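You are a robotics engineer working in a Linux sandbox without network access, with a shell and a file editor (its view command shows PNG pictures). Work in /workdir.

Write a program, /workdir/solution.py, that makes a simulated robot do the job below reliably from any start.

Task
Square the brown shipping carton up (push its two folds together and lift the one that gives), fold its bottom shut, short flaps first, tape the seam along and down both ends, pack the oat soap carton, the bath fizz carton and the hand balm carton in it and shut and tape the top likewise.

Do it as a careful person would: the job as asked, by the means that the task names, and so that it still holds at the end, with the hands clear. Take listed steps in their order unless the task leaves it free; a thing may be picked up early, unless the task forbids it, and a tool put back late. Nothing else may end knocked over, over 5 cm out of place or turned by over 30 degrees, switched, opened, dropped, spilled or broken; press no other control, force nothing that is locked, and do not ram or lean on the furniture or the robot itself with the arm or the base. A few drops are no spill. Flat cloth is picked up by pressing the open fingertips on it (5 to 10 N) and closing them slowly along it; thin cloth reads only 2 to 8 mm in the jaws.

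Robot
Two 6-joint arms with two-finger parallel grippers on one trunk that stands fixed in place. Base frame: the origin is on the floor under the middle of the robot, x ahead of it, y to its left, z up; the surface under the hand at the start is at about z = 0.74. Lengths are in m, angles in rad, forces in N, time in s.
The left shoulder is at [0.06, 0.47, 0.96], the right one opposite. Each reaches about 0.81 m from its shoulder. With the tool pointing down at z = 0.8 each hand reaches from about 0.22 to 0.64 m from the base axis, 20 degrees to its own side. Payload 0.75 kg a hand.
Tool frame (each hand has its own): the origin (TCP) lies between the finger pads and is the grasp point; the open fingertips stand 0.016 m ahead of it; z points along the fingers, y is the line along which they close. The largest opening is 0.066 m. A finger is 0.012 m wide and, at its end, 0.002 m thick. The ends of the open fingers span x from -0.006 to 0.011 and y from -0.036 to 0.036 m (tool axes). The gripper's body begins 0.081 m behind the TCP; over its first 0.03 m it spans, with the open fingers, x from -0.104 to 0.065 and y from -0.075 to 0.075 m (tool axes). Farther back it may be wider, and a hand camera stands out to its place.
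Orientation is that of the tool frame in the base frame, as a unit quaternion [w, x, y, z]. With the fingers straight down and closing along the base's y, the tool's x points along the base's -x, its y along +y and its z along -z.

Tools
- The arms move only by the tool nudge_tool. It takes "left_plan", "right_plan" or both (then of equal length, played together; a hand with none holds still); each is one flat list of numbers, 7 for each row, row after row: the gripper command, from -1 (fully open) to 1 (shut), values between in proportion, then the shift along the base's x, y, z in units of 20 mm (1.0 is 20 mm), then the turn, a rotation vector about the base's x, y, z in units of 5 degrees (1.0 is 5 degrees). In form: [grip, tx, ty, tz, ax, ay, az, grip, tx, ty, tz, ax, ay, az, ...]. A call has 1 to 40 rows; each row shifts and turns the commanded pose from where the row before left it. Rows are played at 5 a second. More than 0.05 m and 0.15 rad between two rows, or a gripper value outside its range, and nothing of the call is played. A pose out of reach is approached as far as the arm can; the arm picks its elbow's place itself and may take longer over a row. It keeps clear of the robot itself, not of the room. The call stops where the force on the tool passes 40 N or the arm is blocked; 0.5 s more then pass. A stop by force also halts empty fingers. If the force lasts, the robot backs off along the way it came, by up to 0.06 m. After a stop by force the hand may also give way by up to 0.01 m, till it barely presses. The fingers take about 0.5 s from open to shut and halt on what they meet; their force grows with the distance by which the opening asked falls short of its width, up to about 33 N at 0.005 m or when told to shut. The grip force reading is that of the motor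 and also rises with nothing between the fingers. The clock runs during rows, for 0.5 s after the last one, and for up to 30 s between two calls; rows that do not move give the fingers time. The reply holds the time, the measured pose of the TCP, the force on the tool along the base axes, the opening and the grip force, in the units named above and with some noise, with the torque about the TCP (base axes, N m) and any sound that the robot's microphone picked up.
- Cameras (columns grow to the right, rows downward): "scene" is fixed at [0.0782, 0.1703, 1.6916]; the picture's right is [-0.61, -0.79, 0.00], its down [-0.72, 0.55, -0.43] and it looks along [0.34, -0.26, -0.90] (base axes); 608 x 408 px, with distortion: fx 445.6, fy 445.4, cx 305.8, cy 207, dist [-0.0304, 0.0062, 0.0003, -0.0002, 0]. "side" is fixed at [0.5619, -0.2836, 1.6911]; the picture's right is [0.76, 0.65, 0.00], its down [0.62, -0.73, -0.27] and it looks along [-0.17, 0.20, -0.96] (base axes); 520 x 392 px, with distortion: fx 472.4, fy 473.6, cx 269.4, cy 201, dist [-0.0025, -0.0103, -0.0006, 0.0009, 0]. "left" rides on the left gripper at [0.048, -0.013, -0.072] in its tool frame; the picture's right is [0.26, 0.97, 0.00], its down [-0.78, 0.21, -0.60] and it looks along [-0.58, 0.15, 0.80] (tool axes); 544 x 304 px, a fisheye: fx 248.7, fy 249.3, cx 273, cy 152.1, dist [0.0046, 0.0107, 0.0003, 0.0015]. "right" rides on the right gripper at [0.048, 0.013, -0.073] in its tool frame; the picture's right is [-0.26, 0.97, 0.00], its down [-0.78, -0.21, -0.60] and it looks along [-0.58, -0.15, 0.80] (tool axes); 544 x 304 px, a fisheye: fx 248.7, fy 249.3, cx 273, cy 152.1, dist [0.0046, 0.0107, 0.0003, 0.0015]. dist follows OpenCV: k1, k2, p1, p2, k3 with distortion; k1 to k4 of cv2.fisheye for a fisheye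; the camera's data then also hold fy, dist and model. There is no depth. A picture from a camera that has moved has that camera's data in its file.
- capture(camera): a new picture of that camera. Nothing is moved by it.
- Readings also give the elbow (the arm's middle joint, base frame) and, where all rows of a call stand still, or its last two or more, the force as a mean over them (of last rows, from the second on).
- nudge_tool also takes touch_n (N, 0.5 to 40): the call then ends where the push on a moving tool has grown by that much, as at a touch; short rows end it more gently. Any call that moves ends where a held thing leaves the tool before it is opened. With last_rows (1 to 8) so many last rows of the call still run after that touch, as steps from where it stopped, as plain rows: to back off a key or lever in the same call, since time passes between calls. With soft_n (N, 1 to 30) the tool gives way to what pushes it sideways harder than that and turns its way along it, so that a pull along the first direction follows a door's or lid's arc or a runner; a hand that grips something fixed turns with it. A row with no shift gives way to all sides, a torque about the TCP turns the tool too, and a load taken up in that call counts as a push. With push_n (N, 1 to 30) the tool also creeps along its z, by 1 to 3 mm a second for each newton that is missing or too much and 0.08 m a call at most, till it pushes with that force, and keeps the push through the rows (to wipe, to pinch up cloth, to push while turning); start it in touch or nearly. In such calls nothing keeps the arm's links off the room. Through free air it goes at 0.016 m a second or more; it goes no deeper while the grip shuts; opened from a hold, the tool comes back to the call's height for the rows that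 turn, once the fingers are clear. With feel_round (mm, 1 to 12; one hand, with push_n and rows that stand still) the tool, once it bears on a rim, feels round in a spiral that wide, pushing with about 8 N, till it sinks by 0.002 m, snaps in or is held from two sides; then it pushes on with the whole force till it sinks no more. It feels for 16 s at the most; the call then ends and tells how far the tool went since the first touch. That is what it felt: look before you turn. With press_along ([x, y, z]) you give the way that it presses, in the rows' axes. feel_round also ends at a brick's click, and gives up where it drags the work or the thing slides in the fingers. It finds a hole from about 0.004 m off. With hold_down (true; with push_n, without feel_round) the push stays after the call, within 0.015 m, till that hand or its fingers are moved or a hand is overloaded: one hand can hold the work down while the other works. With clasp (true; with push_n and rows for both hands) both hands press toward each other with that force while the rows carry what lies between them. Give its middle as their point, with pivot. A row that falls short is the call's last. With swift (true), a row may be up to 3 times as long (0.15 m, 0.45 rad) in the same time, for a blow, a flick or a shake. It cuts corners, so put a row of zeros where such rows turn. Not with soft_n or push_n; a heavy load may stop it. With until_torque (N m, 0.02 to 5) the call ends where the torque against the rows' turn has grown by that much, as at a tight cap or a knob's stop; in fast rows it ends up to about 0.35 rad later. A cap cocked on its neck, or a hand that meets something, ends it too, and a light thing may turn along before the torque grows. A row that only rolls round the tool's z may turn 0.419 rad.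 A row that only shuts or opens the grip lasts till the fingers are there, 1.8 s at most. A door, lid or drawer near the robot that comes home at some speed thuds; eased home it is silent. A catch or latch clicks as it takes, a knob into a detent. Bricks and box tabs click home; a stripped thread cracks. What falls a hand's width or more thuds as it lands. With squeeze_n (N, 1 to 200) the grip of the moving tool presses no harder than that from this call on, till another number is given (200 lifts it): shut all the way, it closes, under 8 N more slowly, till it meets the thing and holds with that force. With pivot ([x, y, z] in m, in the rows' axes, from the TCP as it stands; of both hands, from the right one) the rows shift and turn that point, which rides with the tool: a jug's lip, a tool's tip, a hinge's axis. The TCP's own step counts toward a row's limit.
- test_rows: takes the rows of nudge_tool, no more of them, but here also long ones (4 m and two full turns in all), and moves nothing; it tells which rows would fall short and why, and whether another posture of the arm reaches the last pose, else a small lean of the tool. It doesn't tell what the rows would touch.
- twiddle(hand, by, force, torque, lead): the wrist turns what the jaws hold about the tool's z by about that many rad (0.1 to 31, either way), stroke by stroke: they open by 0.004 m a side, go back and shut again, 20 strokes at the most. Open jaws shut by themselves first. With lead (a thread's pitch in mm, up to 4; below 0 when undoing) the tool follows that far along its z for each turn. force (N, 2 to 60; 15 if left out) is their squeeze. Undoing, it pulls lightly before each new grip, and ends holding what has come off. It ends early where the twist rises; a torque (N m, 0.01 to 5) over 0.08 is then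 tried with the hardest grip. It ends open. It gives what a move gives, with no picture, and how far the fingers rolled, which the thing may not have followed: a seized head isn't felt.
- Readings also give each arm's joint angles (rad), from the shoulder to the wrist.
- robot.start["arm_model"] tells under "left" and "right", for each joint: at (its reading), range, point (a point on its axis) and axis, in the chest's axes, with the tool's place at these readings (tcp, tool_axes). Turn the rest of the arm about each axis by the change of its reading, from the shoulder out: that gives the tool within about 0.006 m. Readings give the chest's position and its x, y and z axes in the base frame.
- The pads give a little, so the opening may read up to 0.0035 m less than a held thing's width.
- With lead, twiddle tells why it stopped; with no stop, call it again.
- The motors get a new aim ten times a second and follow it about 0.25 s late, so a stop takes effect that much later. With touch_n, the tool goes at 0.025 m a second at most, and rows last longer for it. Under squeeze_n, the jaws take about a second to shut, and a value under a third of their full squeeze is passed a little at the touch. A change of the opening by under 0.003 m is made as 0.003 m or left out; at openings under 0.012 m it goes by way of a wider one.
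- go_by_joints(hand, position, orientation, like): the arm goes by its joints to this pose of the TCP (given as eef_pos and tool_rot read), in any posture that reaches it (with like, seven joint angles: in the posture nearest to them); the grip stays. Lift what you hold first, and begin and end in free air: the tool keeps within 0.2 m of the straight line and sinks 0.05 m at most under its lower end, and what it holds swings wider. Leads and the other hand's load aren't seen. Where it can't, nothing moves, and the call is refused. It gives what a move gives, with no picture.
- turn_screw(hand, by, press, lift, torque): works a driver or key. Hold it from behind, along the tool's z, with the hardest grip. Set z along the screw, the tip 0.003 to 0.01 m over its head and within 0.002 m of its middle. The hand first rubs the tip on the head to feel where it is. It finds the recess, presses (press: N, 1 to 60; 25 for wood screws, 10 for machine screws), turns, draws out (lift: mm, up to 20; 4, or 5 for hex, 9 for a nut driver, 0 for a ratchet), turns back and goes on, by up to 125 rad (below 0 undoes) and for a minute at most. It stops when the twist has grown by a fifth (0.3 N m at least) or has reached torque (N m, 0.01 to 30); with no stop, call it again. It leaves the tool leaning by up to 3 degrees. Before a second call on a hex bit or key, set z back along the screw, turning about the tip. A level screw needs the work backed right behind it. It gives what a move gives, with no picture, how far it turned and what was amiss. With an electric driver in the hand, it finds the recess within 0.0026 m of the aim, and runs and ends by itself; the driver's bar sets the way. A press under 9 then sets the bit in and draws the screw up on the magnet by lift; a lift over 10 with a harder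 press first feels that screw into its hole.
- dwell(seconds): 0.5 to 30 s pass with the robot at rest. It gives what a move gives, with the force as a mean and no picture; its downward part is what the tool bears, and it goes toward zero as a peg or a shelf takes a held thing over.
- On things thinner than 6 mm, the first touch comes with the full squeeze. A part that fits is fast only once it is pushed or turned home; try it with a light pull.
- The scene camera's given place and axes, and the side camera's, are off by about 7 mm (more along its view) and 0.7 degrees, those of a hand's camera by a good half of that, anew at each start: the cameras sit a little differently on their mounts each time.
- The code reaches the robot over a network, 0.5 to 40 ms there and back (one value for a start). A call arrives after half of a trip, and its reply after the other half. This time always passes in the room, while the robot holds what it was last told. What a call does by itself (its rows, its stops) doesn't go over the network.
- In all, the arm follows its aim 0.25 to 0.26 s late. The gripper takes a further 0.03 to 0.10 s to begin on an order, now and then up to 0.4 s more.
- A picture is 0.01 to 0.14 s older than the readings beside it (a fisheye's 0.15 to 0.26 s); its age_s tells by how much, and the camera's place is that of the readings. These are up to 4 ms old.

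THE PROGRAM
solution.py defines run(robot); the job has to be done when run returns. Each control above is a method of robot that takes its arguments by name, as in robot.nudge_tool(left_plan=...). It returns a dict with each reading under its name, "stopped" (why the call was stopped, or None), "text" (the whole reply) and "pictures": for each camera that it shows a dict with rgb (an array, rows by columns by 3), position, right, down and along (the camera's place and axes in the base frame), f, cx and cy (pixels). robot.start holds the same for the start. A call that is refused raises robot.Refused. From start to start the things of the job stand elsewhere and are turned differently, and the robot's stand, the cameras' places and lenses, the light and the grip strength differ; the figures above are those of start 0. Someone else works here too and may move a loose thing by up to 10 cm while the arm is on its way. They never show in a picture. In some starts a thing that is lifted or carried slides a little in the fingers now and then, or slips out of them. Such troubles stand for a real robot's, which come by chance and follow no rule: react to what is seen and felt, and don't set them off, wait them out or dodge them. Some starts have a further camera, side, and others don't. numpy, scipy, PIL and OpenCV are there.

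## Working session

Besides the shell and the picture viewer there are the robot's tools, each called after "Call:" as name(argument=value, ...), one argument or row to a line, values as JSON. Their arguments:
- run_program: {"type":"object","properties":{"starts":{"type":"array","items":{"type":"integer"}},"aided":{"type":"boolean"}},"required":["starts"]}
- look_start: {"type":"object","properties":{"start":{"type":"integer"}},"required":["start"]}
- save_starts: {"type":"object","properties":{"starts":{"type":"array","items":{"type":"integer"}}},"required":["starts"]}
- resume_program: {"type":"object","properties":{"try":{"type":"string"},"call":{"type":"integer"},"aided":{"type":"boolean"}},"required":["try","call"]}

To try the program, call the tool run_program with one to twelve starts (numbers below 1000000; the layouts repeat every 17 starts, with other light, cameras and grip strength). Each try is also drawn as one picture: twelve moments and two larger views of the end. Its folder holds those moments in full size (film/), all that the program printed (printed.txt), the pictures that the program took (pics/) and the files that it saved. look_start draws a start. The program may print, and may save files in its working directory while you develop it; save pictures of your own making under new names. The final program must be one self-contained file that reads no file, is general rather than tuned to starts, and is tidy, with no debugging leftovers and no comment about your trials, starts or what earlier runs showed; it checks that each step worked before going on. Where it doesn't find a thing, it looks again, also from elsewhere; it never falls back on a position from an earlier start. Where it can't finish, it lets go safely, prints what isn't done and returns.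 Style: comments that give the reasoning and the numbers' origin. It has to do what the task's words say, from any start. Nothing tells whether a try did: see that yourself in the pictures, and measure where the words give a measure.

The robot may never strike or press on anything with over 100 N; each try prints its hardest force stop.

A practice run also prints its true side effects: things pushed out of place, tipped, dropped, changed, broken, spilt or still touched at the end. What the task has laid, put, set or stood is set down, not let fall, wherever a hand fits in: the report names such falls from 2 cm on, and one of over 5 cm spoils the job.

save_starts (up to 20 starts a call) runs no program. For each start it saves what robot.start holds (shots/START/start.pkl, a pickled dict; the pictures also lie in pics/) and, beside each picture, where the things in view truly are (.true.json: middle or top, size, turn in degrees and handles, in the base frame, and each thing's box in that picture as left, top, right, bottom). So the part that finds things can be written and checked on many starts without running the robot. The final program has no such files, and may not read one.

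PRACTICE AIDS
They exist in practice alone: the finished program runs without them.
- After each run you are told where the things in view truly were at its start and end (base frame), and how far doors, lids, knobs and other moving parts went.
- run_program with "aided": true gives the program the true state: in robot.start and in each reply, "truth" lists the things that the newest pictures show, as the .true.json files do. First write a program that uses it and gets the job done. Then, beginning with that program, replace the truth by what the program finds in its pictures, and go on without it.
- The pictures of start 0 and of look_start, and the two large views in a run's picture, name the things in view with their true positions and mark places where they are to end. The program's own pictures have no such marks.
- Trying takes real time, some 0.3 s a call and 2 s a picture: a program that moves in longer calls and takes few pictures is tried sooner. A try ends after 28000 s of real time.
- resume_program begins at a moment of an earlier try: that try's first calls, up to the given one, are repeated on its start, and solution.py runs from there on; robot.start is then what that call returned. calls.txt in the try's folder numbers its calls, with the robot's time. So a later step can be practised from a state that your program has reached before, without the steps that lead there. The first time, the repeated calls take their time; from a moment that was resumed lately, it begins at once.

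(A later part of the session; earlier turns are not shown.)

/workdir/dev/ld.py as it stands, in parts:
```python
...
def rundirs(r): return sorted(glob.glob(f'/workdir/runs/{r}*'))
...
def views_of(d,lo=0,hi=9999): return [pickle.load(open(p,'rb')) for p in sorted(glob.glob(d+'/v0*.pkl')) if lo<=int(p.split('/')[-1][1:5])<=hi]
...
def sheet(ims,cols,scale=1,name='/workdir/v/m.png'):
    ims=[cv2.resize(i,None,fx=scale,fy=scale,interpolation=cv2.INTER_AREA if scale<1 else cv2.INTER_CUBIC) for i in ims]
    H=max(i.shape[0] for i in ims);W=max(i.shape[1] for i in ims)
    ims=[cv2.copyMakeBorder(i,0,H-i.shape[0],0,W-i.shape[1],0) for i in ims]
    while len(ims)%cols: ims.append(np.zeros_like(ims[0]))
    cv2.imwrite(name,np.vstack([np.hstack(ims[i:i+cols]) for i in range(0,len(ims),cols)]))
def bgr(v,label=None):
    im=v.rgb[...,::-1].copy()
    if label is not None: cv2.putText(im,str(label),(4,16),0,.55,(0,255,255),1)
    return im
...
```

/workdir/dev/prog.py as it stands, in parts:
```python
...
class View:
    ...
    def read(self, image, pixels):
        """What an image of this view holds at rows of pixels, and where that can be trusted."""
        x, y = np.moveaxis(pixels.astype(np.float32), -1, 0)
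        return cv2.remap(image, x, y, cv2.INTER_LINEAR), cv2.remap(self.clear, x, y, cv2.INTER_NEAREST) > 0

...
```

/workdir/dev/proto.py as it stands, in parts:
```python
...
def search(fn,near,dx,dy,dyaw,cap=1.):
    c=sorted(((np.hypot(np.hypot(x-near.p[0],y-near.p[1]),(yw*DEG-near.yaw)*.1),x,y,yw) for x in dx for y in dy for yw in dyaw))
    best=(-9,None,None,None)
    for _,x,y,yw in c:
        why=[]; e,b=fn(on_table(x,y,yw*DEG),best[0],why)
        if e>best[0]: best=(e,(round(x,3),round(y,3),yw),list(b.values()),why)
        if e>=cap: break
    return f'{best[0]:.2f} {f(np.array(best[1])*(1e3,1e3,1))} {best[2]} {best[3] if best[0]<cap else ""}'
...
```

```bash
cd /workdir && W=170 ./sf 092_start121 300 322; echo ......; W=170 ./sf 092_start121 835 848 | tail -12; echo ......; W=170 ./sf 092_start119 790 801
```

```text
#300 nu lead:2067 t436 r[145 -005 991] e[-1 0 -3][1 0 -1] F[-4 3 -2] w22 
#301 nu lead:2067 t438 r[159 -013 1.000] e[1 0 -8][1 -1 -1] F[-2 6 -5] w22 
#302 nu lead:2067 t439 r[166 -018 1.007] e[1 -1 -8][1 0 -1] F[-3 6 -5] w22 
#303 nu lead:2067 t440 r[172 -022 1.013] e[2 0 -7][1 -1 -1] F[-3 5 -5] w22 
#304 nu lead:2067 t442 r[179 -026 1.019] e[2 0 -7][0 0 -1] F[-3 5 -4] w22  heard: snap
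#305 nu lead:2067 t446 r[184 -030 1.145] e[3 2 -4][0 -1 0] F[0 0 -5] w22 
#306 nu lead:2067 t449 l[376 -125 965] e[-2 -1 -4][1 0 0] F[0 0 -1] w49 
DID run_tape
#315 nu return_gun:2008 t461 r[314 -639 898] e[1 0 0][0 0 0] F[0 0 -2] w22 
#316 nu return_gun:2009 t464 r[306 -643 821] e[2 -4 4][0 -1 0] F[-2 2 0] w22 
#317 nu return_gun:2011 t467 r[299 -643 754] e[0 -3 2][0 0 -1] F[-7 4 30] w22 
#318 nu return_gun:2012 t468 r[299 -643 754] e[0 -3 2][0 0 -1] F[-9 6 38] w22 
#319 nu return_gun:2012 t470 r[299 -643 754] e[0 0 -0][0 0 0] F[-3 1 6] w22 stopped in row 3 (right hand): the force on the tool passed its limit at 40 N (the readings ar
PRINT Trouble while closing its bottom: stopped in row 3 (right hand): the force on the tool passed its limit at 40 N (the readings are from after the stop); 
#320 ca peek:47 t470   C[297, -228, 866] y-34 t90 fT1 rT-0
STEP closing its bottom recover wall 629s
#321 nu back_off:2410 t475 l[295 479 1.042] e[2 0 7][0 -1 0] F[0 0 -1] w49 | r[305 -673 953] e[0 -2 -1][0 0 0] F[1 0 -6] w22 
......
#835 nu tuck:1796 t1197 l[302 -111 797] e[0 0 -0][0 0 0] F[-1 2 -1] w35 | r[463 -220 799] e[0 0 -0][0 0 0] F[0 0 0] w35 stopped in row 4 (right hand): the held thing left
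#836 nu tuck:1796 t1199 l[301 -113 800] e[0 0 -0][0 0 0] F[-1 2 0] w28 | r[468 -225 801] e[0 0 -0][0 0 0] F[-1 0 -0] w28 stopped in row 6 (left hand): the held thing left
#837 nu tuck:1796 t1200 l[299 -112 799] e[0 0 -0][0 0 0] F[-1 2 -2] w22 | r[471 -228 801] e[0 0 -0][0 0 0] F[-1 0 1] w21 stopped in row 5 (right hand): the held thing lef
#838 nu tuck:1796 t1201 l[299 -112 799] e[1 -3 9][-1 0 0] F[0 0 -3] w22 | r[471 -227 801] e[7 1 10][1 -2 0] F[2 0 -0] w21 
#839 nu tuck:1797 t1202 l[305 -116 814] e[2 -4 14][-2 0 0] F[-1 1 0] w54 | r[464 -222 808] e[4 3 7][0 -1 0] F[2 3 -1] w54 
#840 nu tuck:1798 t1207 l[242 -073 945] e[0 -6 7][-1 0 -0] F[1 -4 0] w66 | r[528 -269 950] e[6 0 12][1 -1 0] F[-6 -1 -1] w64 
   find upright n2 (0.06,) found 0.74 at [382 -170] -34.8 off [2 -1] 1.1 truth [4 5] 1.2 h-0.3 skew -1.1 flaps [88 92 0 0] 0.3s
DID tuck
PRINT Trouble while closing its top: the hands have no room there
#847 ca peek:47 t1212   C[422, -0.11, 792] y-36 t90 bB90 bT0 bW93 fT0 lB90 lT89 lW87 rB90 rT90 rW87
STEP closing its top recover wall 1449s
#848 nu back_off:2410 t1214 l[202 -112 975] e[-1 0 -5][0 0 0] F[2 -4 0] w66 | r[482 -308 989] e[0 0 2][0 -1 0] F[-5 -1 0] w64 
......
   confirm upright found 0.77 off [-0.2 -1.0] -0.1 truth [3 4] 0.0
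#793 nu fold:1809 t1151 l[448 -068 901] e[0 -1 1][0 0 -0] F[1 0 1] w0 | r[344 -215 900] e[0 1 1][0 0 0] F[0 1 0] w66 
#794 nu fold:1810 t1152 l[446 -068 899] e[-2 -1 0][0 0 0] F[0 -1 1] w0 
#795 nu fold:1810 t1153 l[448 -066 893] e[0 1 -7][0 0 0] F[2 -1 1] w0 
#796 nu fold:1812 t1156 l[444 -079 899] e[9 7 0][0 0 1] F[2 7 1] w0 | r[356 -199 895] e[-1 -2 -4][0 0 0] F[-6 -9 1] w66 
#797 nu fold:1814 t1157 l[442 -082 898] e[7 4 -1][0 0 0] F[6 4 1] w0 | r[355 -197 896] e[-2 0 -3][0 0 0] F[-5 -7 -1] w66 
#798 nu fold:1812 t1158 l[446 -084 897] e[19 13 2][0 0 1] F[2 15 5] w0 | r[362 -192 889] e[-2 -6 -6][-1 1 -1] F[-11 -14 1] w66 
#799 nu fold:1814 t1160 l[458 -078 898] e[0 0 -0][0 0 0] F[-1 5 0] w0 | r[364 -192 892] e[0 0 -0][0 0 0] F[-1 -2 -1] w66 stopped in row 3 (left hand): the arm was blocked
PRINT Trouble while closing its top: stopped in row 3 (left hand): the arm was blocked (hand on something outside); 
#800 ca peek:47 t1160   C[458, -068, 792] y-36 t90 bB90 bT4 bW92 fB90 fT17 lB90 lT91 lW88 rB90 rT80 rW88
STEP closing its top recover wall 1370s
#801 nu back_off:2410 t1163 l[463 -069 994] e[-7 -8 14][-1 -1 -1] F[1 -1 1] w0 | r[365 -189 986] e[1 3 6][1 -1 0] F[0 0 -1] w66 
```

```bash
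cd /workdir && cat src/64_flaps.py src/60_moving.py
```

```text
# ======================================================================================
# Folding the flaps. Aims are given in the frame of the carton's mouth, at the hinges' height.
# Opposite flaps are pushed at the same time, so that the light carton stays where it is.
# ======================================================================================

LEVEL = 78 * DEG  # a flap that reads more than this is down; the pictures err by up to 10 degrees


def on_flap(hinge, out, angle, radius, off, force):
    """A point `off` a flap's outer face and a force square onto it, at an angle in degrees."""
    along = np.cos(angle * DEG) * Z - np.sin(angle * DEG) * out
    normal = np.cos(angle * DEG) * out + np.sin(angle * DEG) * Z
    return hinge + radius * along + off * normal, -force * normal


def at_short_flap(arm, angle, off=0.003, force=0.0, gap=None, radius=0.05):
    """The inner finger on the flap. The outer one passes down just outside the end wall."""
    gap = gap or np.interp(angle, (100, 130), (WIDEST, 0.054))
    out, R = arm.side * X, slanted(90 + 90 * arm.side, 22, 90 * arm.side)
    point, push = on_flap(HALF_LENGTH * out - UNDER * Z, out, angle, radius, off, force)
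    return Aim(point + gap / 2 * R[:, 1] * np.sign(R[:, 1] @ out), R, gap, push)


def tucking(cell):
    return [Way(arm, [at_short_flap(arm, 0, 0.03, radius=0.11), *(at_short_flap(arm, angle, 0.015) for angle in (0, 60, 130)),
                      at_short_flap(arm, 90, 0.06)], spins=EITHER_WAY) for arm in cell.arms]


def at_long_flap(arm, angle, off=0.006, force=0.0, radius=0.055):
    """The left hand, shut, has the far flap. The right one's open fingers keep the carton straight."""
    out = -arm.side * Y
    point, push = on_flap(HALF_WIDTH * out, out, angle, radius, off, force)
    return Aim(point, slanted(90, 28, 180), WIDEST, push) if arm.side > 0 else Aim(point, slanted(-55, 35), 0, push)


# The left hand astride the seam, holding both flaps for the tape to begin; then waiting
# aside; then pinning the carton beside the tape.
ASTRIDE = Aim(vec(-0.04, 0, CARD / 2), slanted(-35, 35), WIDEST)
ASIDE = Aim(vec(-0.01, 0.12, 0.06), slanted(-70, 48), 0.05)
PINNING = ASIDE.but(tip=vec(0.005, 0.051, CARD / 2))


def folding(cell):
    after = {cell.left: [ASTRIDE, ASTRIDE.shifted(0.04 * Z), ASIDE, PINNING], cell.right: []}
    return [Way(arm, [at_long_flap(arm, 0, 0.035, radius=0.1), *(at_long_flap(arm, angle, 0.015) for angle in (0, 45, 90)),
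                      *after[arm]]) for arm in cell.arms]


def at_the_mouth(cell, ways):
    """The same ways in the carton's own frame."""
    return [replace(way, aims=[aim.shifted(cell.carton.rim * Z) for aim in way.aims]) for way in ways]


def closing_needs(cell):
    return Needs(at_the_mouth(cell, [taping(cell), *folding(cell), *tucking(cell)]),
                 cell.carton.frame.local(cell.carton.outline()), on_table(0.36, -0.13, -32 * DEG))


def stand_at_the_mouth(cell, ways):
    stance = stand_by(cell, *at_the_mouth(cell, ways))
    stance.site = cell.carton.mouth
    return stance


def tuck(cell):
    """Fold the short flaps in so far that they spring back to level, where they let the long ones pass.

    They come back by 60 to 70 degrees. So from 130 degrees on, each hand pinches its flap against
    the end wall: first to a gap that means 160 degrees, and if that proves too little, closer.
    """
    for closest in 0.022, 0.016, 0.011:
        stance = stand_at_the_mouth(cell, tucking(cell))
        stance.move({arm: at_short_flap(arm, 0, 0.016) for arm in cell.arms}, rest=2)
        cell.trim(*cell.arms)
        for angles in (0, 10, 20, 30, 45), (60, 75, 90), (100, 110, 120, 130):
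            stance.move({arm: [at_short_flap(arm, angle, force=min(4, angle / 5)) for angle in angles] for arm in cell.arms},
                        step=0.005, rest=2)
            cell.trim(*cell.arms, tries=1, within=0.004)
        for angle, gap in zip((140, 148, 155, 160), np.geomspace(0.046, closest, 4)):
            stance.move({arm: at_short_flap(arm, angle, gap=gap) for arm in cell.arms}, step=0.004, rest=3, squeeze_n=12)
        stance.move({arm: at_short_flap(arm, 130) for arm in cell.arms}, step=0.006, rest=2)
        stance.move({way.arm: [at_short_flap(way.arm, 90, 0.02), way.aims[-1], way.aims[0]] for way in tucking(cell)}, step=0.01)
        locate(cell, cell.carton.but(flaps=TUCKED))
        if cell.carton.flaps[:2].min() > LEVEL:
            return
    raise Trouble("the short flaps do not stay down")


def fold(cell):
    """Fold the long flaps down. They spring back, so the left hand stays on them."""
    left, right = cell.arms
    stance = stand_at_the_mouth(cell, folding(cell))
    stance.move({arm: at_long_flap(arm, 0, 0.014) for arm in cell.arms}, rest=2)
    cell.trim(left, right)
    for angles in (0, 8, 16), (23, 30), (40, 50), (60, 70), (80, 90):
        stance.move({arm: [at_long_flap(arm, angle, force=np.clip((angle - rest) / 3, 0, 6)) for angle in angles]
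                     for arm, rest in zip((right, left), cell.carton.flaps[2:] / DEG)}, step=0.005, rest=2)
        cell.trim(left, right, tries=1, within=0.003)
    for arm in cell.arms:
        arm.bias = np.zeros(6)
    # The right hand shuts to make room, and pins the carton while the left one slides astride.
    stance.move({right: at_long_flap(right, 90, CARD / 2, 4, 0.047).but(gap=0), left: at_long_flap(left, 90, force=5)}, step=0.004, rest=2)
    stance.move({right: at_long_flap(right, 90, CARD / 2, 12, 0.047).but(gap=0)})
    lightly = ASTRIDE.but(push=-4 * Z).shifted(0.004 * Z)
    stance.move({left: [lightly.but(gap=0).shifted(vec(0.01, 0.02, 0)), lightly.but(gap=0.04), lightly]}, step=0.004, turn=3 * DEG, rest=2)
    cell.trim(left, tries=3, within=0.006, only=stance.site.R @ Y, at_most=0.04)  # the sliding finger drags
    left.bias = np.zeros(6)
    stance.move({left: ASTRIDE.but(push=-14 * Z)}, rest=2)
    cell.bear(left, Z)
    stance.move({right: [at_long_flap(right, 90, 0.02, 0, 0.04).but(gap=0),
                         at_long_flap(right, 90, 0.1, radius=-0.02).shifted(0.06 * X)]}, step=0.012)
    cell.note_carton(cell.carton.but(flaps=SHUT))
    locate(cell, cell.carton)
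    if cell.carton.flaps[2:].min() < LEVEL:
        raise Trouble("a long flap is not down")
# ======================================================================================
# Moving the carton. The two arms share only a small part of the table, so each step first
# has the carton brought to a site that suits it.
#
# A fingertip has a good hold on card when it points within 16 degrees of square at it, or
# when it is tipped so far that the finger's back touches. In between it slides.
# ======================================================================================

SWIVELS, EITHER_WAY = (0, -12, 12, -24, 24), (0, 180)


def floppy(cell):
    """Until its bottom is taped, the table's friction would shear or trip the squared carton."""
    return cell.carton.posture != "flat" and not cell.sealed


def sliding(cell, goal, arm, touch, push, swivels=SWIVELS):
    """A hand's way while the carton slides to `goal`, in the frame of its present site:
    above, near, touching, pushing, going along in stages, and all that in reverse."""
    start = cell.carton.frame
    stages = [start.inverse() @ between(start, goal, part) for part in np.linspace(0, 1, 5)]
    coming = [touch.shifted(0.08 * Z - 0.04 * unit(push)), touch.shifted(-0.015 * unit(push)), touch, touch.but(push=push)]
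    along = [coming[-1].shifted(0.013 * floppy(cell) * Z).within(stage) for stage in stages]
    return Way(arm, coming + along + [aim.within(stages[-1]) for aim in coming[::-1]], swivels, EITHER_WAY)


def dragging(cell, goal, u=(RIGHT_FOLD - END) / 2):
    """The flat carton under the right fingertips. They cannot turn it; they only twist on it."""
    touch = Aim(vec(u, 0, 0.012), slanted(90, 0), WIDEST)
    return [sliding(cell, goal, cell.right, touch, -7 * Z, (0, -45, 45, 90))]


def steering(cell, goal):
    """The flat carton under both hands, far apart. The left one reaches it with a finger's back."""
    touch = Aim(vec(-0.08, 0, 0.008), slanted(0, 44, -90))
    return [sliding(cell, goal, cell.left, touch, -8 * Z, (0, 20, -20, 40, 60)), *dragging(cell, goal, 0.17)]


def clasping(cell, goal):
    """The squared carton's ends between the backs of the fingers, so high that the hands' rails
    pass over the flaps and the robot's platform.

    Lying open, it shears back toward flat until a wall meets a finger's back, which slopes by
    23 degrees. So the right hand then stands steeper, and holds it within 4 degrees of square.
    Once it is taped, the fingers keep beside the tape. They also slant by more than 45 degrees,
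    since steeper ones can catch on the stiffened walls and drag the carton along as they leave.
    """
    carton = cell.carton
    height = max(0.096, carton.shape()[..., 2].max() - 0.1)
    middle = vec(height * np.tan(carton.skew) * carton.lies, 0.035 * bool(cell.sealed), height)
    usual = (46, (*SWIVELS, -36)) if cell.sealed else (35, SWIVELS)
    holds = usual, (27, SWIVELS[:3]) if carton.posture == "lying" else usual
    return [sliding(cell, goal, arm, Aim(middle + arm.side * END * X, slanted(90 + 90 * arm.side, slant, 90 * arm.side)),
                    -7 * arm.side * X, swivels) for arm, (slant, swivels) in zip(cell.arms, holds)]


def catch_up(cell):
    """Make up for what two clasping hands lag on the level. How far apart they are is up to the carton."""
    line = unit(cell.right.tip - cell.left.tip)
    spread = (cell.right.miss - cell.left.miss)[:3] @ line / 2 * line
    for arm in cell.arms:
        arm.bias = arm.bias + np.r_[(arm.miss[:3] - arm.side * spread)[:2].clip(-0.015, 0.015), 0, 0, 0, 0]
    cell.move({arm: arm.aim for arm in cell.arms}, rest=2)


def carry(cell, stance, ways, lifts):
    """Follow the ways of a clasp or a drag. Going up, the arms lag by as much as 15 mm, and
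    unequally. So at each of the aims numbered in `lifts`, their heights are put right."""
    def follow(first, last, **options):
        stance.move({way.arm: way.aims[first:last] for way in ways}, **options)

    follow(1, 2, rest=2)
    cell.trim(*stance.styles)
    follow(2, 4, step=0.005)
    biases = {arm: arm.bias for arm in stance.styles}
    for first, last in zip([3, *lifts], [*lifts, -5]):
        follow(first + 1, last + 1, step=0.008, turn=4 * DEG, rest=2)
        if last > 0:
            cell.trim(*stance.styles, only=Z, within=0.003)
    if cell.carton.posture == "flat":  # pressed to the table, it holds the hands back by 10 to 30 mm
        cell.trim(*stance.styles, only=(X, Y), within=0.003, at_most=0.045)
    elif not lifts:  # sliding under its own weight, by 5 to 10 mm
        catch_up(cell)
    for arm, bias in biases.items():
        arm.bias = bias
    follow(-4, -3, step=0.006, rest=2)
    follow(-3, None, step=0.012, rest=0)


def shift(cell, goal, means):
    """Slide the carton over the table to `goal`, and look where it has got to."""
    stance = stand_by(cell, *means(cell, goal))
    carry(cell, stance, means(cell, goal), [4] * floppy(cell))
    cell.note_carton(cell.carton.but(frame=goal))
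    locate(cell, cell.carton)


def search_site(cell, needs, means):
    """A site with good ease that is not needlessly far, and its ease: by trying at random,
    first round the usual site and then ever closer round the best one."""
    here, best = cell.carton.frame, (-np.inf, None, None)
    outline = here.local(cell.carton.outline())
    for k, scale in enumerate([*[1.2] * 100, *np.geomspace(1, 0.1, 250)]):
        near = needs.usual if k < 100 else best[1]
        x, y, yaw = (*near.p[:2], near.yaw) + scale * cell.random.normal(size=3) * (0.03, 0.05, 12 * DEG)
        site = on_table(x, y, here.yaw if means is dragging else yaw)
        floor = best[0] + apart(here, site)
        ease = cell.ease(needs, site, floor) if floor < 1 else floor
        if ease > floor:
            # The way there needs only half as much ease as the work.
            passed = [here.local(between(here, site, part).world(outline)) for part in (0.5, 0.75)]
            ease = min(ease, 2 * cell.ease(Needs(means(cell, site), np.vstack(passed)), here, floor / 2))
        if ease > floor:
            best = ease - apart(here, site), site, ease
    return best[1:]


def choose_site(cell, needs, means):
    """The search can get stuck in a poor place; then it starts over."""
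    results = [search_site(cell, needs, means)]
    while len(results) < 5 and results[-1][1] < 0.6:
        results.append(search_site(cell, needs, means))
    return max(results, key=lambda result: result[1])


def bring(cell, needs, means=clasping, least=0.15):
    """Try to have the carton stand where `needs` are met with at least that ease."""
    for share in 0.6, 0.5, 0.3, 0, 0:  # a shift lands some 5 mm and 3 degrees off, so the demands sink
        now = cell.ease(needs, cell.carton.frame)
        site, best = choose_site(cell, needs, means) if now < 0.55 else (None, 0)
        if now > max(least, share * best) or best < least:
            break
        shift(cell, site, means)
    return cell.ease(needs, cell.carton.frame) > least
```

```bash
cd /workdir && sed -n '/^def set_down/,/^def [a-z]/p' src/68_packing.py | head -50; W=130 ./sf 092_start129 290 370 | grep -v "^#.* ca " | sed 's/ nu lead:2067//; s/ nu / /'
```

```text
def set_down(cell, way, site, half, grip):
    arm, (_, near, down) = way.arm, (aim.but(gap=0) for aim in way.aims)
    stance = Stance(cell, site, replace(way, aims=[down.shifted(0.07 * Z), near, down]))
    for aim, step in (near, 0.012), (down.shifted(0.001 * Z), 0.006):
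        stance.move({arm: aim}, step=step, rest=2)
        cell.trim(arm)
    let_go(cell, arm, half, grip)
    cell.move({arm: arm.aim.shifted(0.08 * Z)}, rest=0)


def staging(cell, name, *frames):
#290 run_tape:2083 t408 l[330 -134 927] e[16 7 8][1 0 1] F[2 3 25] w65 | r[512 -238 1.045] e[0 1 -2][0 0 0] F[4 1 -3] w22 
#291 run_tape:2084 t409 r[511 -238 1.048] e[0 0 0][0 0 0] F[3 0 -3] w22 
#292 t412 r[482 -223 1.052] e[-1 -4 0][-1 0 1] F[8 -2 -4] w22  heard: rip
#293 t415 r[483 -221 1.098] e[0 0 1][0 -1 1] F[5 -2 -6] w22  heard: rip
#294 t416 r[487 -223 1.126] e[-7 9 9][1 0 0] F[-3 -2 -6] w22 
#295 t419 r[464 -207 1.118] e[-3 6 0][0 0 0] F[3 2 -3] w22 
#296 lead:2070 t420 r[468 -213 1.122] e[2 -1 4][0 0 -0] F[-3 -1 -5] w22 
#297 t422 l[329 -135 927] e[15 7 8][1 0 1] F[2 2 12] w65 
#298 t423 r[469 -214 1.113] e[1 -3 0][0 1 0] F[2 0 5] w22  heard: rip
#299 bear:514 t424 r[471 -215 1.113] e[4 -3 -1][0 0 0] F[3 0 10] w22 
#300 t427 r[426 -187 1.112] e[-1 -1 -1][0 1 0] F[4 0 5] w22  heard: rip, rip
#301 bear:514 t428 r[425 -187 1.112] e[-2 -1 -1][0 1 0] F[3 0 6] w22 
#302 t431 l[312 -142 958] e[-2 0 -0][1 0 -1] F[0 -1 -2] w66 
#303 t434 l[407 -053 979] e[4 2 2][0 0 0] F[-3 4 0] w52 
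#304 t439 r[345 -138 1.112] e[-3 0 -1][0 1 0] F[2 1 5] w22  heard: rip, rip, rip
#305 t443 l[377 -124 928] e[-2 -2 10][-1 0 0] F[-2 2 21] w52 
#306 bear:514 t444 l[377 -122 928] e[-2 0 10][0 0 0] F[0 0 14] w52 
#307 t452 r[212 -057 1.095] e[1 0 0][0 0 1] F[-1 -2 3] w22  heard: rip
#308 t456 r[164 -029 1.047] e[1 -3 -4][0 0 0] F[2 -2 2] w22 
#309 bear:514 t457 r[163 -028 1.045] e[1 -3 -4][-1 0 0] F[-1 1 4] w22 
#310 t459 r[149 -021 1.044] e[1 -4 -6][0 0 0] F[1 -3 2] w22 
#311 t461 r[129 -008 1.042] e[0 0 -4][1 0 0] F[2 -2 -4] w22  heard: rip
#312 t462 l[377 -123 928] e[-3 -1 10][0 0 0] F[-3 3 29] w52 
#313 t464 r[130 -009 1.031] e[2 -1 -4][1 0 0] F[-2 0 -2] w22 
#314 t466 r[140 -015 1.028] e[0 -1 -8][1 0 0] F[-5 6 -3] w23 
#315 bear:514 t467 r[140 -015 1.031] e[-1 -2 -4][1 0 -1] F[-2 -1 -4] w23 
#316 t470 r[140 -014 991] e[-1 -3 -6][0 0 -1] F[-2 3 -3] w23 
#317 t472 r[155 -022 1.001] e[1 -4 -9][0 0 -1] F[-3 5 -6] w23 
#318 t473 r[161 -026 1.006] e[0 -5 -9][0 0 -1] F[-2 4 -4] w23 
#319 t474 r[168 -030 1.013] e[1 -4 -8][0 0 -1] F[-2 4 -4] w23 
#320 t476 r[173 -034 1.019] e[1 -4 -8][0 0 -1] F[-4 5 -5] w23  heard: snap
#321 t480 r[181 -037 1.145] e[1 -1 -5][0 0 -0] F[-1 1 -6] w23 
#322 t483 l[378 -123 969] e[-1 -1 1][1 0 -1] F[1 -1 -2] w52 
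DID run_tape
#330 return_gun:2008 t495 r[442 -589 898] e[0 2 -1][0 0 0] F[0 -1 -2] w22 
#331 return_gun:2009 t498 r[472 -606 824] e[4 -3 6][0 -1 0] F[-2 0 0] w22 
#332 return_gun:2011 t501 r[462 -607 752] e[-1 0 0][0 0 0] F[-3 1 16] w22 
#333 return_gun:2015 t503 r[462 -607 752] e[-1 0 0][0 0 0] F[-1 0 0] w50 
#334 return_gun:2016 t506 r[461 -606 835] e[-2 1 -8][1 1 0] F[0 0 -1] w50 
   find bottom up n2 (0.06,) found 0.61 at [352 -159] -32.9 off [1 5] -1.5 truth [1 -4] -0.9 h1.8 skew -0.7 flaps [87 89 91 90] 0.
STEP closing its bottom close wall 677s
PRINT The tape does not cover the seam and both ends.
```

```bash
cd /workdir/dev && cat > a.py <<'EOF'
exec(open('/workdir/dev/ld.py').read())
d=rundirs('092_start129')[0]
vs=views_of(d,340,369)
print([v.n for v in vs])
sheet([bgr(v,v.n) for v in vs][-6:],2,1.2)
EOF
python3 a.py; cd ..; grep -n "tape_seen" src/*.py; sed -n '/^def tape_seen/,/^def [a-z]/p' src/50_things.py src/40_vision.py
```

```text
[342, 346, 349, 353, 357, 360, 363, 366, 369]
src/50_things.py:124:def tape_seen(views, end):
src/55_cell.py:141:        if tape_seen(views, carton.bottom).sum() < 3:
src/55_cell.py:143:    return tape_seen(views, carton.bottom).sum() >= 3
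src/66_taping.py:304:        if tape_seen(views, mouth).all():
def tape_seen(views, end):
    """For spots along the seam of that end of the carton, and 30 mm down both end walls: whether
    any view shows stuck tape there. It is a deeper orange than the card on either side of it."""
    def shows(view, spot, normal):
        across = end.world(spot + np.outer((-0.008, 0, 0.008, -0.05, -0.042, 0.042, 0.05), Y))
        (warmth,), (valid,) = view.read(view.warmth, view.pixels(across)[None])
        return (unit(view.eye.p - across[1]) @ end.R @ normal > 0.15 and valid[:3].all() and valid[3:].any()
                and np.median(warmth[:3]) - np.median(warmth[3:][valid[3:]]) > 0.2)

    spots = [(vec(side * END, 0, -down), side * X) for side in (-1, 1) for down in (0.01, 0.02, 0.03)]
    spots += [(vec(u, 0, CARD / 2), Z) for u in np.linspace(-0.1, 0.1, 11)]
    return np.array([any(shows(view, *spot) for view in views) for spot in spots])


# The goods: name, colour of the pack, size. They lie on a board 8 mm thick.
GOODS = {"oat soap carton": ("yellow", vec(0.086, 0.052, 0.032)),
         "bath fizz carton": ("purple", vec(0.104, 0.048, 0.040)),
         "hand balm carton": ("teal", vec(0.128, 0.038, 0.034))}
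BOARD = vec(0.18, 0.24, 0.008)


def find_good(views, name, near, reach, floor=TABLE, behind=()):
```

View /workdir/v/m.png

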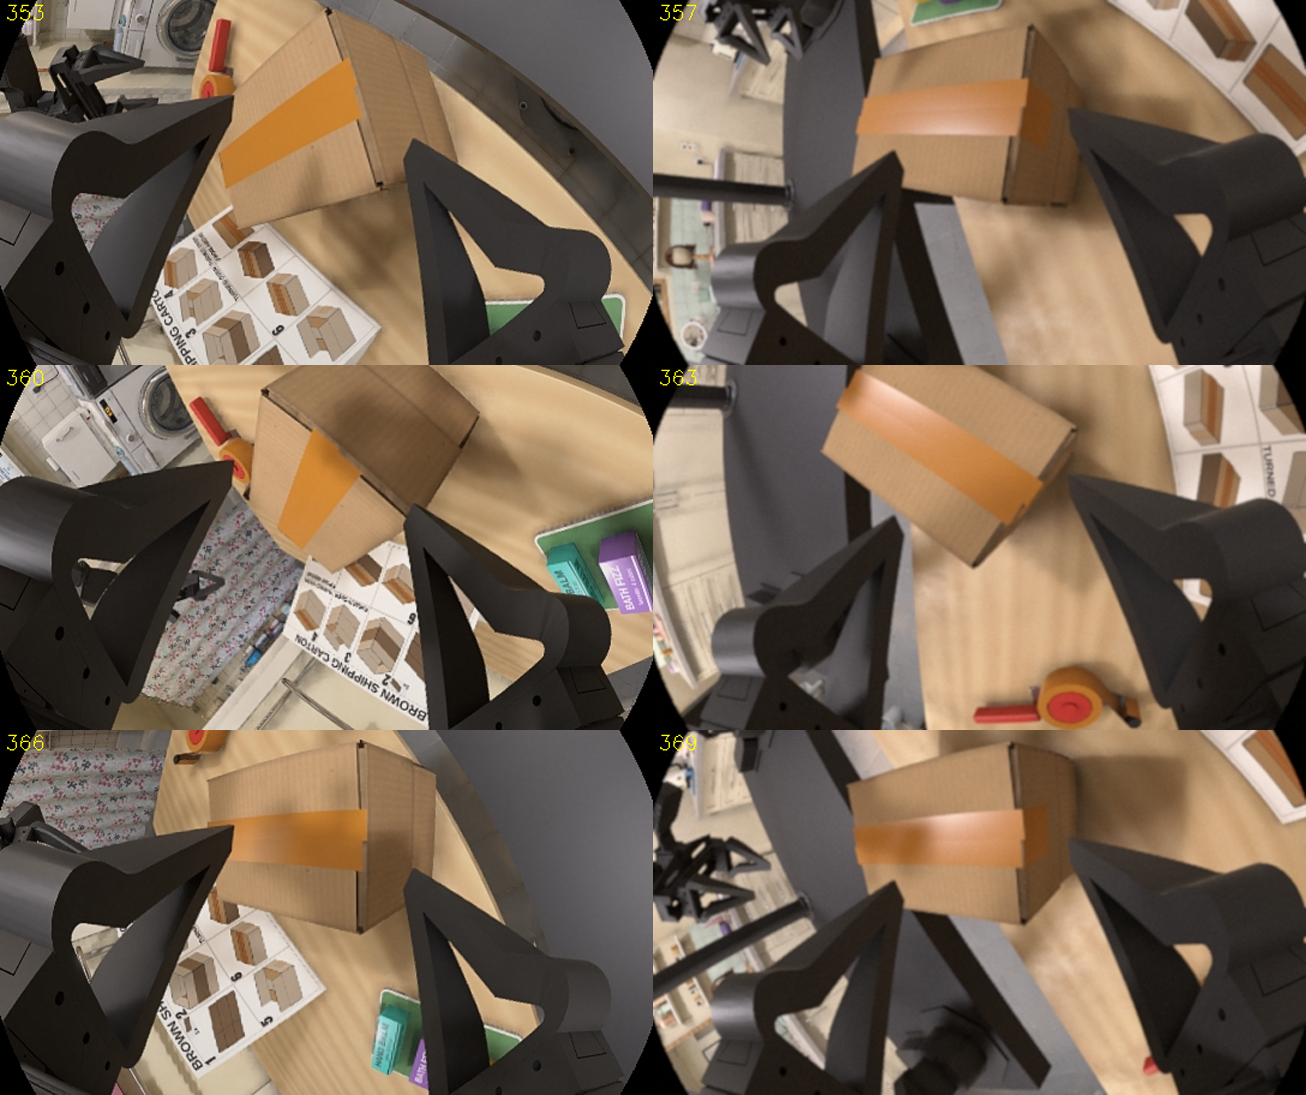

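```bash
cd /workdir/dev && cat > far.py <<'EOF'
import re,sys,glob,numpy as np
np.set_printoptions(precision=0,suppress=True,linewidth=200)
def rows(path):
    L=open(path).read().split('\n'); cur=None; out=[]; C=None
    for i,l in enumerate(L):
        m=re.search(r' C\[([-\d.]+), ([-\d.]+), ([-\d.]+)\] y(-?\d+)',l)
        if m: C=[float(x) for x in m.groups()]
        if ' nu run_tape:' in l and '|' in l: cur=dict(n=int(l.split()[0][1:]),rows=[],C0=C,res='?'); out.append(cur); on=True
        if cur is not None and cur.get('on',True):
            m=re.search(r'^#(\d+) nu (\S+) t\d+ ([lr])\[(.*?)\] e\[(.*?)\]\[(.*?)\] F\[(.*?)\] w(\d+)(.*)',l)
            if m: cur['rows'].append((int(m[1]),m[2],m[3],*(np.array(m[k].split(),float) for k in (4,5,6,7)),int(m[8]),m[9]))
            if l.startswith('DID run_tape') or l.startswith('PRINT Trouble'): cur['on']=False; cur['res']='ok' if l.startswith('DID') else 'TROUBLE'
        elif cur is not None:
            if 'C1' not in cur and m: cur['C1']=C
            if 'does not cover' in l and cur['res']=='ok' and not cur.get('done'): cur['res']='FAIL'
            if l.startswith('DID') or (l.startswith('STEP') and 'closing' not in l): cur['done']=1
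    return out
for p in sorted(sum((glob.glob(f'/workdir/runs/{r}*/log.txt') for r in sys.argv[1:]),[])):
    for t in rows(p):
        R=t['rows']; ls=[i for i,r in enumerate(R) if r[2]=='l']
        if t['res']=='TROUBLE' or len(ls)<3: print(p.split('/')[-2],t['n'],t['res']); continue
        a=ls[-2]; yaw=t['C0'][3]*np.pi/180; M=np.array([[np.cos(yaw),-np.sin(yaw),0],[np.sin(yaw),np.cos(yaw),0],[0,0,1]])
        s=''
        for r in R[a+1:a+7]:
            e=r[4]@M; F=r[6]@M
            s+=f" {'B' if r[1].startswith('bear') else 'T' if r[1].endswith('70') else ' '}e{e[0]:3.0f},{e[1]:3.0f} F{F[0]:3.0f}{'r' if 'rip' in r[8] else ' '}|"
        print(p.split('/')[-2][:3],p.split('/')[-2][9:],f"{t['n']:4d}",'bot' if t['C0'][2]>.85 else 'top',f"{t['res']:4s}",s)
EOF
python3 far.py 092
```

```text
092 118  403 bot FAIL   e  0, -2 F  0 |  e  4, -1 F -6 | Be  5, -1 F -7 |  e  6, -2 F -3 |  e  8, -2 F -3 |  e  9, -3 F -5 |
092_start118 574 TROUBLE
092 118  917 bot ok     e -1,  1 F  0 |  e  2,  0 F -4r| Be  3, -1 F -4 |  e  2, -1 F -4 |  e  4, -1 F -3 |  e  4, -1 F -4 |
092 119  264 bot ok     e  2, -1 F  0 |  e  1, -1 F -6r| Be  1, -2 F -1 |  e  2, -3 F -5r|  e  2, -2 F -6 |  e  3, -1 F -6 |
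092 119  932 top ok     e  2,  1 F  0 |  e -4, -2 F -8r| Be -4, -0 F -0 |  e -2, -3 F -4r|  e -3, -3 F -7r|  e -3, -1 F -1 |
092 121  271 bot ok     e  1,  2 F -1 |  e -1,  1 F -9r| Be -1,  2 F -1 |  e -1, -1 F -5 |  e  1,  1 F -5 |  e  1, -0 F -6 |
092 121 1034 top ok     e  0,  0 F -1 |  e -0, -1 F -6r| Be -1,  0 F -3 |  e  0, -2 F -7r|  e  2, -3 F -5 |  e  2, -2 F -5 |
092 123  269 bot ok     e  3, -2 F  0 |  e  2, -2 F -7r| Be  2, -2 F -3 |  e  2, -3 F -4r|  e  3, -3 F -5 |  e  4, -2 F -5 |
092 123  770 top ok     e  3,  1 F  1 |  e  2,  1 F -6r| Be  2,  3 F -3 |  e  2,  1 F -4r|  e  3, -1 F -5r|  e  4, -2 F -5 |
092 124  289 bot ok     e -1, -2 F -1 |  e -2, -2 F -9r| Be -2, -3 F -2 |  e -2, -3 F -4 |  e -0, -3 F -5 |  e  1, -3 F -5 |
092 124  860 top ok     e  0,  0 F  0 |  e -5, -2 F -9r| Be -4, -2 F -1 |  e -4, -1 F -5r|  e -3, -2 F -5 |  e -2, -2 F -6 |
092 127  251 bot ok     e -1, -1 F  0 |  e -4, -1 F -9r| Be -3, -2 F -1 |  e -4, -4 F -3 |  e -3, -3 F -6 |  e -2, -2 F -5 |
092 127  729 top ok     e -1, -1 F  0 |  e -7, -3 F -9r| Be -7, -1 F -0 |  e -7, -4 F -5r|  e -5, -3 F -6 |  e -5, -2 F -6 |
092 129  290 bot FAIL   e  2,  0 F -2 |  e  1, -1 F -7 | Be  0, -2 F -1 |  e  1, -3 F -3 |  e  3, -3 F -5 |  e  3, -4 F -4 |
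092 129  572 bot ok     e  1, -4 F -1 |  e  0, -4 F -8r| Be  0, -4 F -4 |  e  1, -4 F -6r|  e  1, -4 F -6 |  e  2, -5 F -5 |
092 129 1052 top ok     e  3, -0 F  0 |  e -1, -2 F -8r| Be -1, -2 F -0 |  e -0, -3 F -5r|  e  1, -4 F -6 |  e  2, -4 F -5 |
```

```bash
cd /workdir/dev && cat > far2.py <<'EOF'
exec(open('/workdir/dev/far.py').read().split('for p in sorted')[0])
for p in sorted(sum((glob.glob(f'/workdir/runs/{r}*/log.txt') for r in sys.argv[1:]),[])):
    for t in rows(p):
        R=t['rows']; ls=[i for i,r in enumerate(R) if r[2]=='l']
        if t['res']=='TROUBLE' or len(ls)<3: continue
        a=ls[-2]; b=ls[-3]; yaw=t['C0'][3]*np.pi/180; M=np.array([[np.cos(yaw),-np.sin(yaw),0],[np.sin(yaw),np.cos(yaw),0],[0,0,1]])
        s=''
        for r in R[b+1:a]:
            e=r[4]@M; F=r[6]@M
            s+=f" {'B' if r[1].startswith('bear') else 'T' if r[1].endswith('70') else ' '}{e[0]:2.0f},{e[1]:2.0f},{e[2]:2.0f} F{F[2]:2.0f}{'r' if 'rip' in r[8] else ' '}|"
        d=(np.array(t['C1'][:3])-t['C0'][:3])@M*1e3
        print(p.split('/')[-2][9:],f"{t['n']:4d}",f"{t['res']:4s}",s,f"d{d[0]:.0f},{d[1]:.0f},{t['C1'][3]-t['C0'][3]:.0f}")
EOF
python3 far2.py 092; cd ..; grep -B14 "^#403 " runs/092_start118/log.txt | grep "find\|grip\|confirm" ; grep "find bottom" runs/092_start118/log.txt | sed -n 1,12p | cut -c1-150;  grep "find bottom" runs/092_start129/log.txt | sed -n 1,8p | cut -c1-150
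```

```text
118  403 FAIL    5,-2, 3 F 3r|   4,-3,-1 F 2 | B 5,-3,-1 F 4 |   4,-3,-4 F 1r| T-1,-3,-4 F 2 |  -4, 0,-2 F-4 | d-0,2,1
118  917 ok      3, 2, 4 F 3r|   4, 0, 1 F 2 | B 3, 1, 0 F 4 | B 4, 0, 0 F 4 |   6,-1,-3 F 2r| T-2,-2,-4 F 3 |  -3, 1, 0 F-4 | d2,0,0
119  264 ok      3,-1, 1 F 3r|   4,-3,-2 F 1 | B 4,-3,-2 F 2 |   4,-2,-5 F 1r| T-1,-3,-5 F 1 |  -2,-2,-1 F-5 | d-1,1,0
119  932 ok      4, 0,-1 F 4r|   4,-2,-4 F 3 | B 4,-2,-5 F 4 |   5,-3,-7 F 3r| T 0,-4,-7 F 2 |  -2,-0,-3 F-4 | d-2,1,0
121  271 ok      4, 3, 3 F 3r|   6, 0,-1 F 2 | B 6, 0,-2 F 3 | B 5,-0,-2 F 4 |   6, 0,-5 F 2 | T-1, 0,-6 F 2r|  -3, 1,-2 F-5 | d1,3,0
121 1034 ok      7, 1, 1 F 4r|   5,-1,-2 F 2 | B 5,-1,-3 F 3 | B 5,-1,-4 F 4 |   5,-1,-6 F 3 | T 0,-2,-6 F 2r|  -2, 2,-1 F-4 | d0,0,0
123  269 ok      2,-1, 5 F 5r|   2,-3, 2 F 2 | B 2,-3, 2 F 3 |   2,-3, 1 F 2r|   0, 0, 2 F-4 | d0,4,0
123  770 ok      2, 3, 2 F 4r|   3, 2,-1 F 2 | B 2, 2,-1 F 3 |   3, 2,-4 F 4r| T 0, 1,-4 F 3 |  -5, 3,-2 F-4 | d0,0,0
124  289 ok      3,-2, 2 F 2r|   4,-4,-1 F 2 | B 4,-4,-1 F 4 |   2,-3,-3 F 3r|   1,-3,-1 F-6 | d-1,2,0
124  860 ok     -2, 1,-1 F 4r|   1,-1,-3 F 2 | B 0, 0,-4 F 4 |   1,-1,-6 F 3r|  -3, 2,-2 F-4 | d0,0,0
127  251 ok      3,-1, 1 F 4r|   4,-2,-2 F 2 | B 3,-1,-3 F 2 | B 3,-1,-3 F 4 |   5,-2,-4 F 2r| T-1,-2,-5 F 2 |  -4,-0,-2 F-5 | d-1,1,0
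127  729 ok      4, 2,-1 F 5r|   4,-1,-4 F 2 | B 4,-1,-3 F 4 |   6,-1,-6 F 3 | T-2,-1,-6 F 3r|  -4, 1,-3 F-4 | d-1,0,0
129  290 FAIL    1, 1, 0 F 3r|   2,-2,-4 F 2 | B 2,-2,-4 F 4 |   3,-3,-6 F 2 |   0, 0,-4 F-4r| d0,4,0
129  572 ok      1,-3, 0 F 2r|   3,-4,-3 F 3 | B 3,-4,-4 F 3 | B 3,-4,-4 F 5 |   3,-5,-7 F 3r| T-2,-5,-6 F 2 |  -4,-4,-5 F-4 | d0,1,0
129 1052 ok      2, 0,-2 F 4r|   3,-1,-5 F 3 | B 3,-0,-5 F 3 |   3,-2,-7 F 2r| T 1,-2,-7 F 2 |  -3, 0,-3 F-4 | d0,0,0
   grip [46.8 1.6 0.8 3.9]
   grip [46.7 1.2 0.8 3.4]
   find bottom up n2 (0.06,) found 0.72 at [343 -207] -93.4 off [-0 3] 2.5 truth [7 4] 0.6 h-0.6 skew 8.8 flaps [0 0 0 0] 0.2s
   find bottom up n2 (0.06,) found 0.86 at [346 -170] -31.8 off [-0 -4] 1.4 truth [15 1] 0.2 h-0.7 skew 10.7 flaps [0 0 0 0] 0.5s
   find bottom up n2 (0.06,) found 0.82 at [342 -171] -30.8 off [-2 -5] 2.6 truth [21 -0] 0.2 h-0.4 skew 14.6 flaps [0 0 0 0] 0.3s
   find bottom up n2 (0.06,) found 0.85 at [346 -169] -29.9 off [-1 -5] 3.0 truth [21 0] 0.1 h-0.7 skew 13.7 flaps [0 0 0 0] 0.3s
   find bottom up n2 (0.06,) found 0.80 at [345 -168] -29.7 off [-1 -3] 2.8 truth [19 1] 1.3 h-1.0 skew 12.4 flaps [0 0 0 0] 0.3s
   find bottom up n2 (0.06,) found 0.77 at [343 -167] -30.4 off [-2 -4] 2.0 truth [13 1] 0.6 h-1.0 skew 9.9 flaps [0 0 0 0] 0.3s
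   find bottom up n2 (0.06,) found 0.76 at [347 -170] -28.4 off [3 -2] 1.3 truth [5 2] 0.6 h-0.7 skew 2.1 flaps [88 90 0 0] 0.3s
   find bottom up n2 (0.06,) found 0.70 at [351 -172] -28.5 off [7 1] 0.4 truth [3 3] 1.5 h0.2 skew 0.6 flaps [90 93 90 88] 0.3s
   find bottom up n2 (0.06,) found 0.69 at [350 -168] -30.8 off [-2 3] -2.4 truth [2 4] -1.8 h1.5 skew -2.9 flaps [90 93 90 88] 0.2s
   find bottom up n2 (0.06,) found 0.67 at [352 -165] -31.6 off [1 3] 1.5 truth [5 4] 0.4 h-2.0 skew 0.8 flaps [90 93 90 88] 0.2s
   find bottom up n2 (0.06,) found 0.57 at [353 -169] -28.4 off [7 -4] 3.6 truth [2 4] 0.6 h-1.4 skew -1.4 flaps [90 90 90 90] 0.2s
   find bottom up n4 (0.12,) found 0.73 at [350 -177] -28.9 off [1 -8] -0.5 truth [2 4] 0.1 h-0.1 skew 1.3 flaps [90 90 90 90] 0.3s
   find bottom up n2 (0.06,) found 0.75 at [420 -159] -94.3 off [1 -1] 0.3 truth [5 -2] -0.3 h1.3 skew 0.3 flaps [0 0 0 0] 0.3s
   find bottom up n2 (0.06,) found 0.72 at [359 -157] -34.3 off [1 0] 0.3 truth [0 -2] 0.7 h1.2 skew 0.9 flaps [0 0 0 0] 0.3s
   find bottom up n2 (0.06,) found 0.81 at [357 -160] -33.4 off [0 -0] 0.2 truth [1 -5] -0.4 h2.0 skew 0.4 flaps [91 90 0 0] 0.3s
   find bottom up n2 (0.06,) found 0.60 at [348 -163] -31.4 off [-5 -8] 1.8 truth [1 -6] 0.6 h1.0 skew 2.6 flaps [87 89 91 90] 0.3s
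   find bottom up n2 (0.06,) found 0.61 at [352 -159] -32.9 off [1 5] -1.5 truth [1 -4] -0.9 h1.8 skew -0.7 flaps [87 89 91 90] 0.2s
   find bottom up n2 (0.06,) found 0.59 at [352 -160] -33.1 off [1 -1] -0.2 truth [2 -5] -1.1 h-0.8 skew 0.2 flaps [87 89 91 90] 0.2s
   find bottom up n2 (0.06,) found 0.54 at [346 -158] -33.4 off [-6 -2] -0.3 truth [-0 -3] -0.4 h0.6 skew 2.6 flaps [90 90 90 90] 0.2s
   find bottom up n4 (0.12,) found 0.53 at [346 -158] -33.8 off [-6 -2] -0.6 truth [-1 -3] -0.8 h-0.0 skew 1.8 flaps [90 90 90 90] 0.3s
```

```bash
cd /workdir/dev && cat > a.py <<'EOF'
exec(open('/workdir/dev/ld.py').read())
d=rundirs('092_start118')[0]
vs=views_of(d,470,491)
vs2=views_of(d,585,641)
print([v.n for v in vs],[v.n for v in vs2])
sheet([bgr(v,v.n) for v in vs[-4:]+vs2[-4:]],2,1.0)
EOF
python3 a.py; cd ..;  W=130 ./sf 092_start118 574 586 | grep -v "^#.* ca " | sed 's/ nu lead:2067//; s/ nu / /'
```

```text
[472, 476, 479, 482, 485, 488, 491] [605, 609, 612, 615, 618, 621, 625, 629, 632, 635, 638, 641]
#574 run_tape:2083 t794 l[313 -148 922] e[-5 2 3][1 0 -1] F[-4 9 24] w66 | r[526 -223 1.046] e[1 1 -3][0 0 0] F[4 2 -3] w22 
#575 run_tape:2084 t796 r[524 -223 1.049] e[0 1 0][0 0 0] F[4 2 -5] w22 
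#576 t798 r[494 -209 1.053] e[-5 0 0][0 0 1] F[6 -2 -4] w23 
#577 bear:514 t799 r[492 -207 1.053] e[-7 2 1][0 1 1] F[7 -1 -4] w23 
#578 t802 r[491 -206 1.103] e[-6 5 5][1 0 1] F[4 -1 -5] w23 
#579 t804 r[496 -208 1.128] e[-14 11 10][1 1 0] F[-2 -2 -5] w22 
#580 t806 r[476 -197 1.120] e[-6 4 2][0 1 0] F[4 1 -3] w22 
#581 lead:2070 t807 r[482 -203 1.125] e[1 -2 6][0 0 0] F[-4 0 -6] w22 
#582 t809 l[312 -150 922] e[-6 0 3][1 0 -1] F[-2 5 13] w66 
#583 t810 r[484 -204 1.116] e[2 -5 1][0 1 0] F[1 -1 6] w22 
#584 bear:514 t812 r[484 -204 1.116] e[3 -5 1][0 1 0] F[0 0 5] w22 
#585 t814 r[439 -178 1.116] e[0 -1 2][0 1 0] F[4 0 5] w22 
PRINT Trouble while closing its bottom: the tape was not heard to unwind
STEP closing its bottom recover wall 1039s
```

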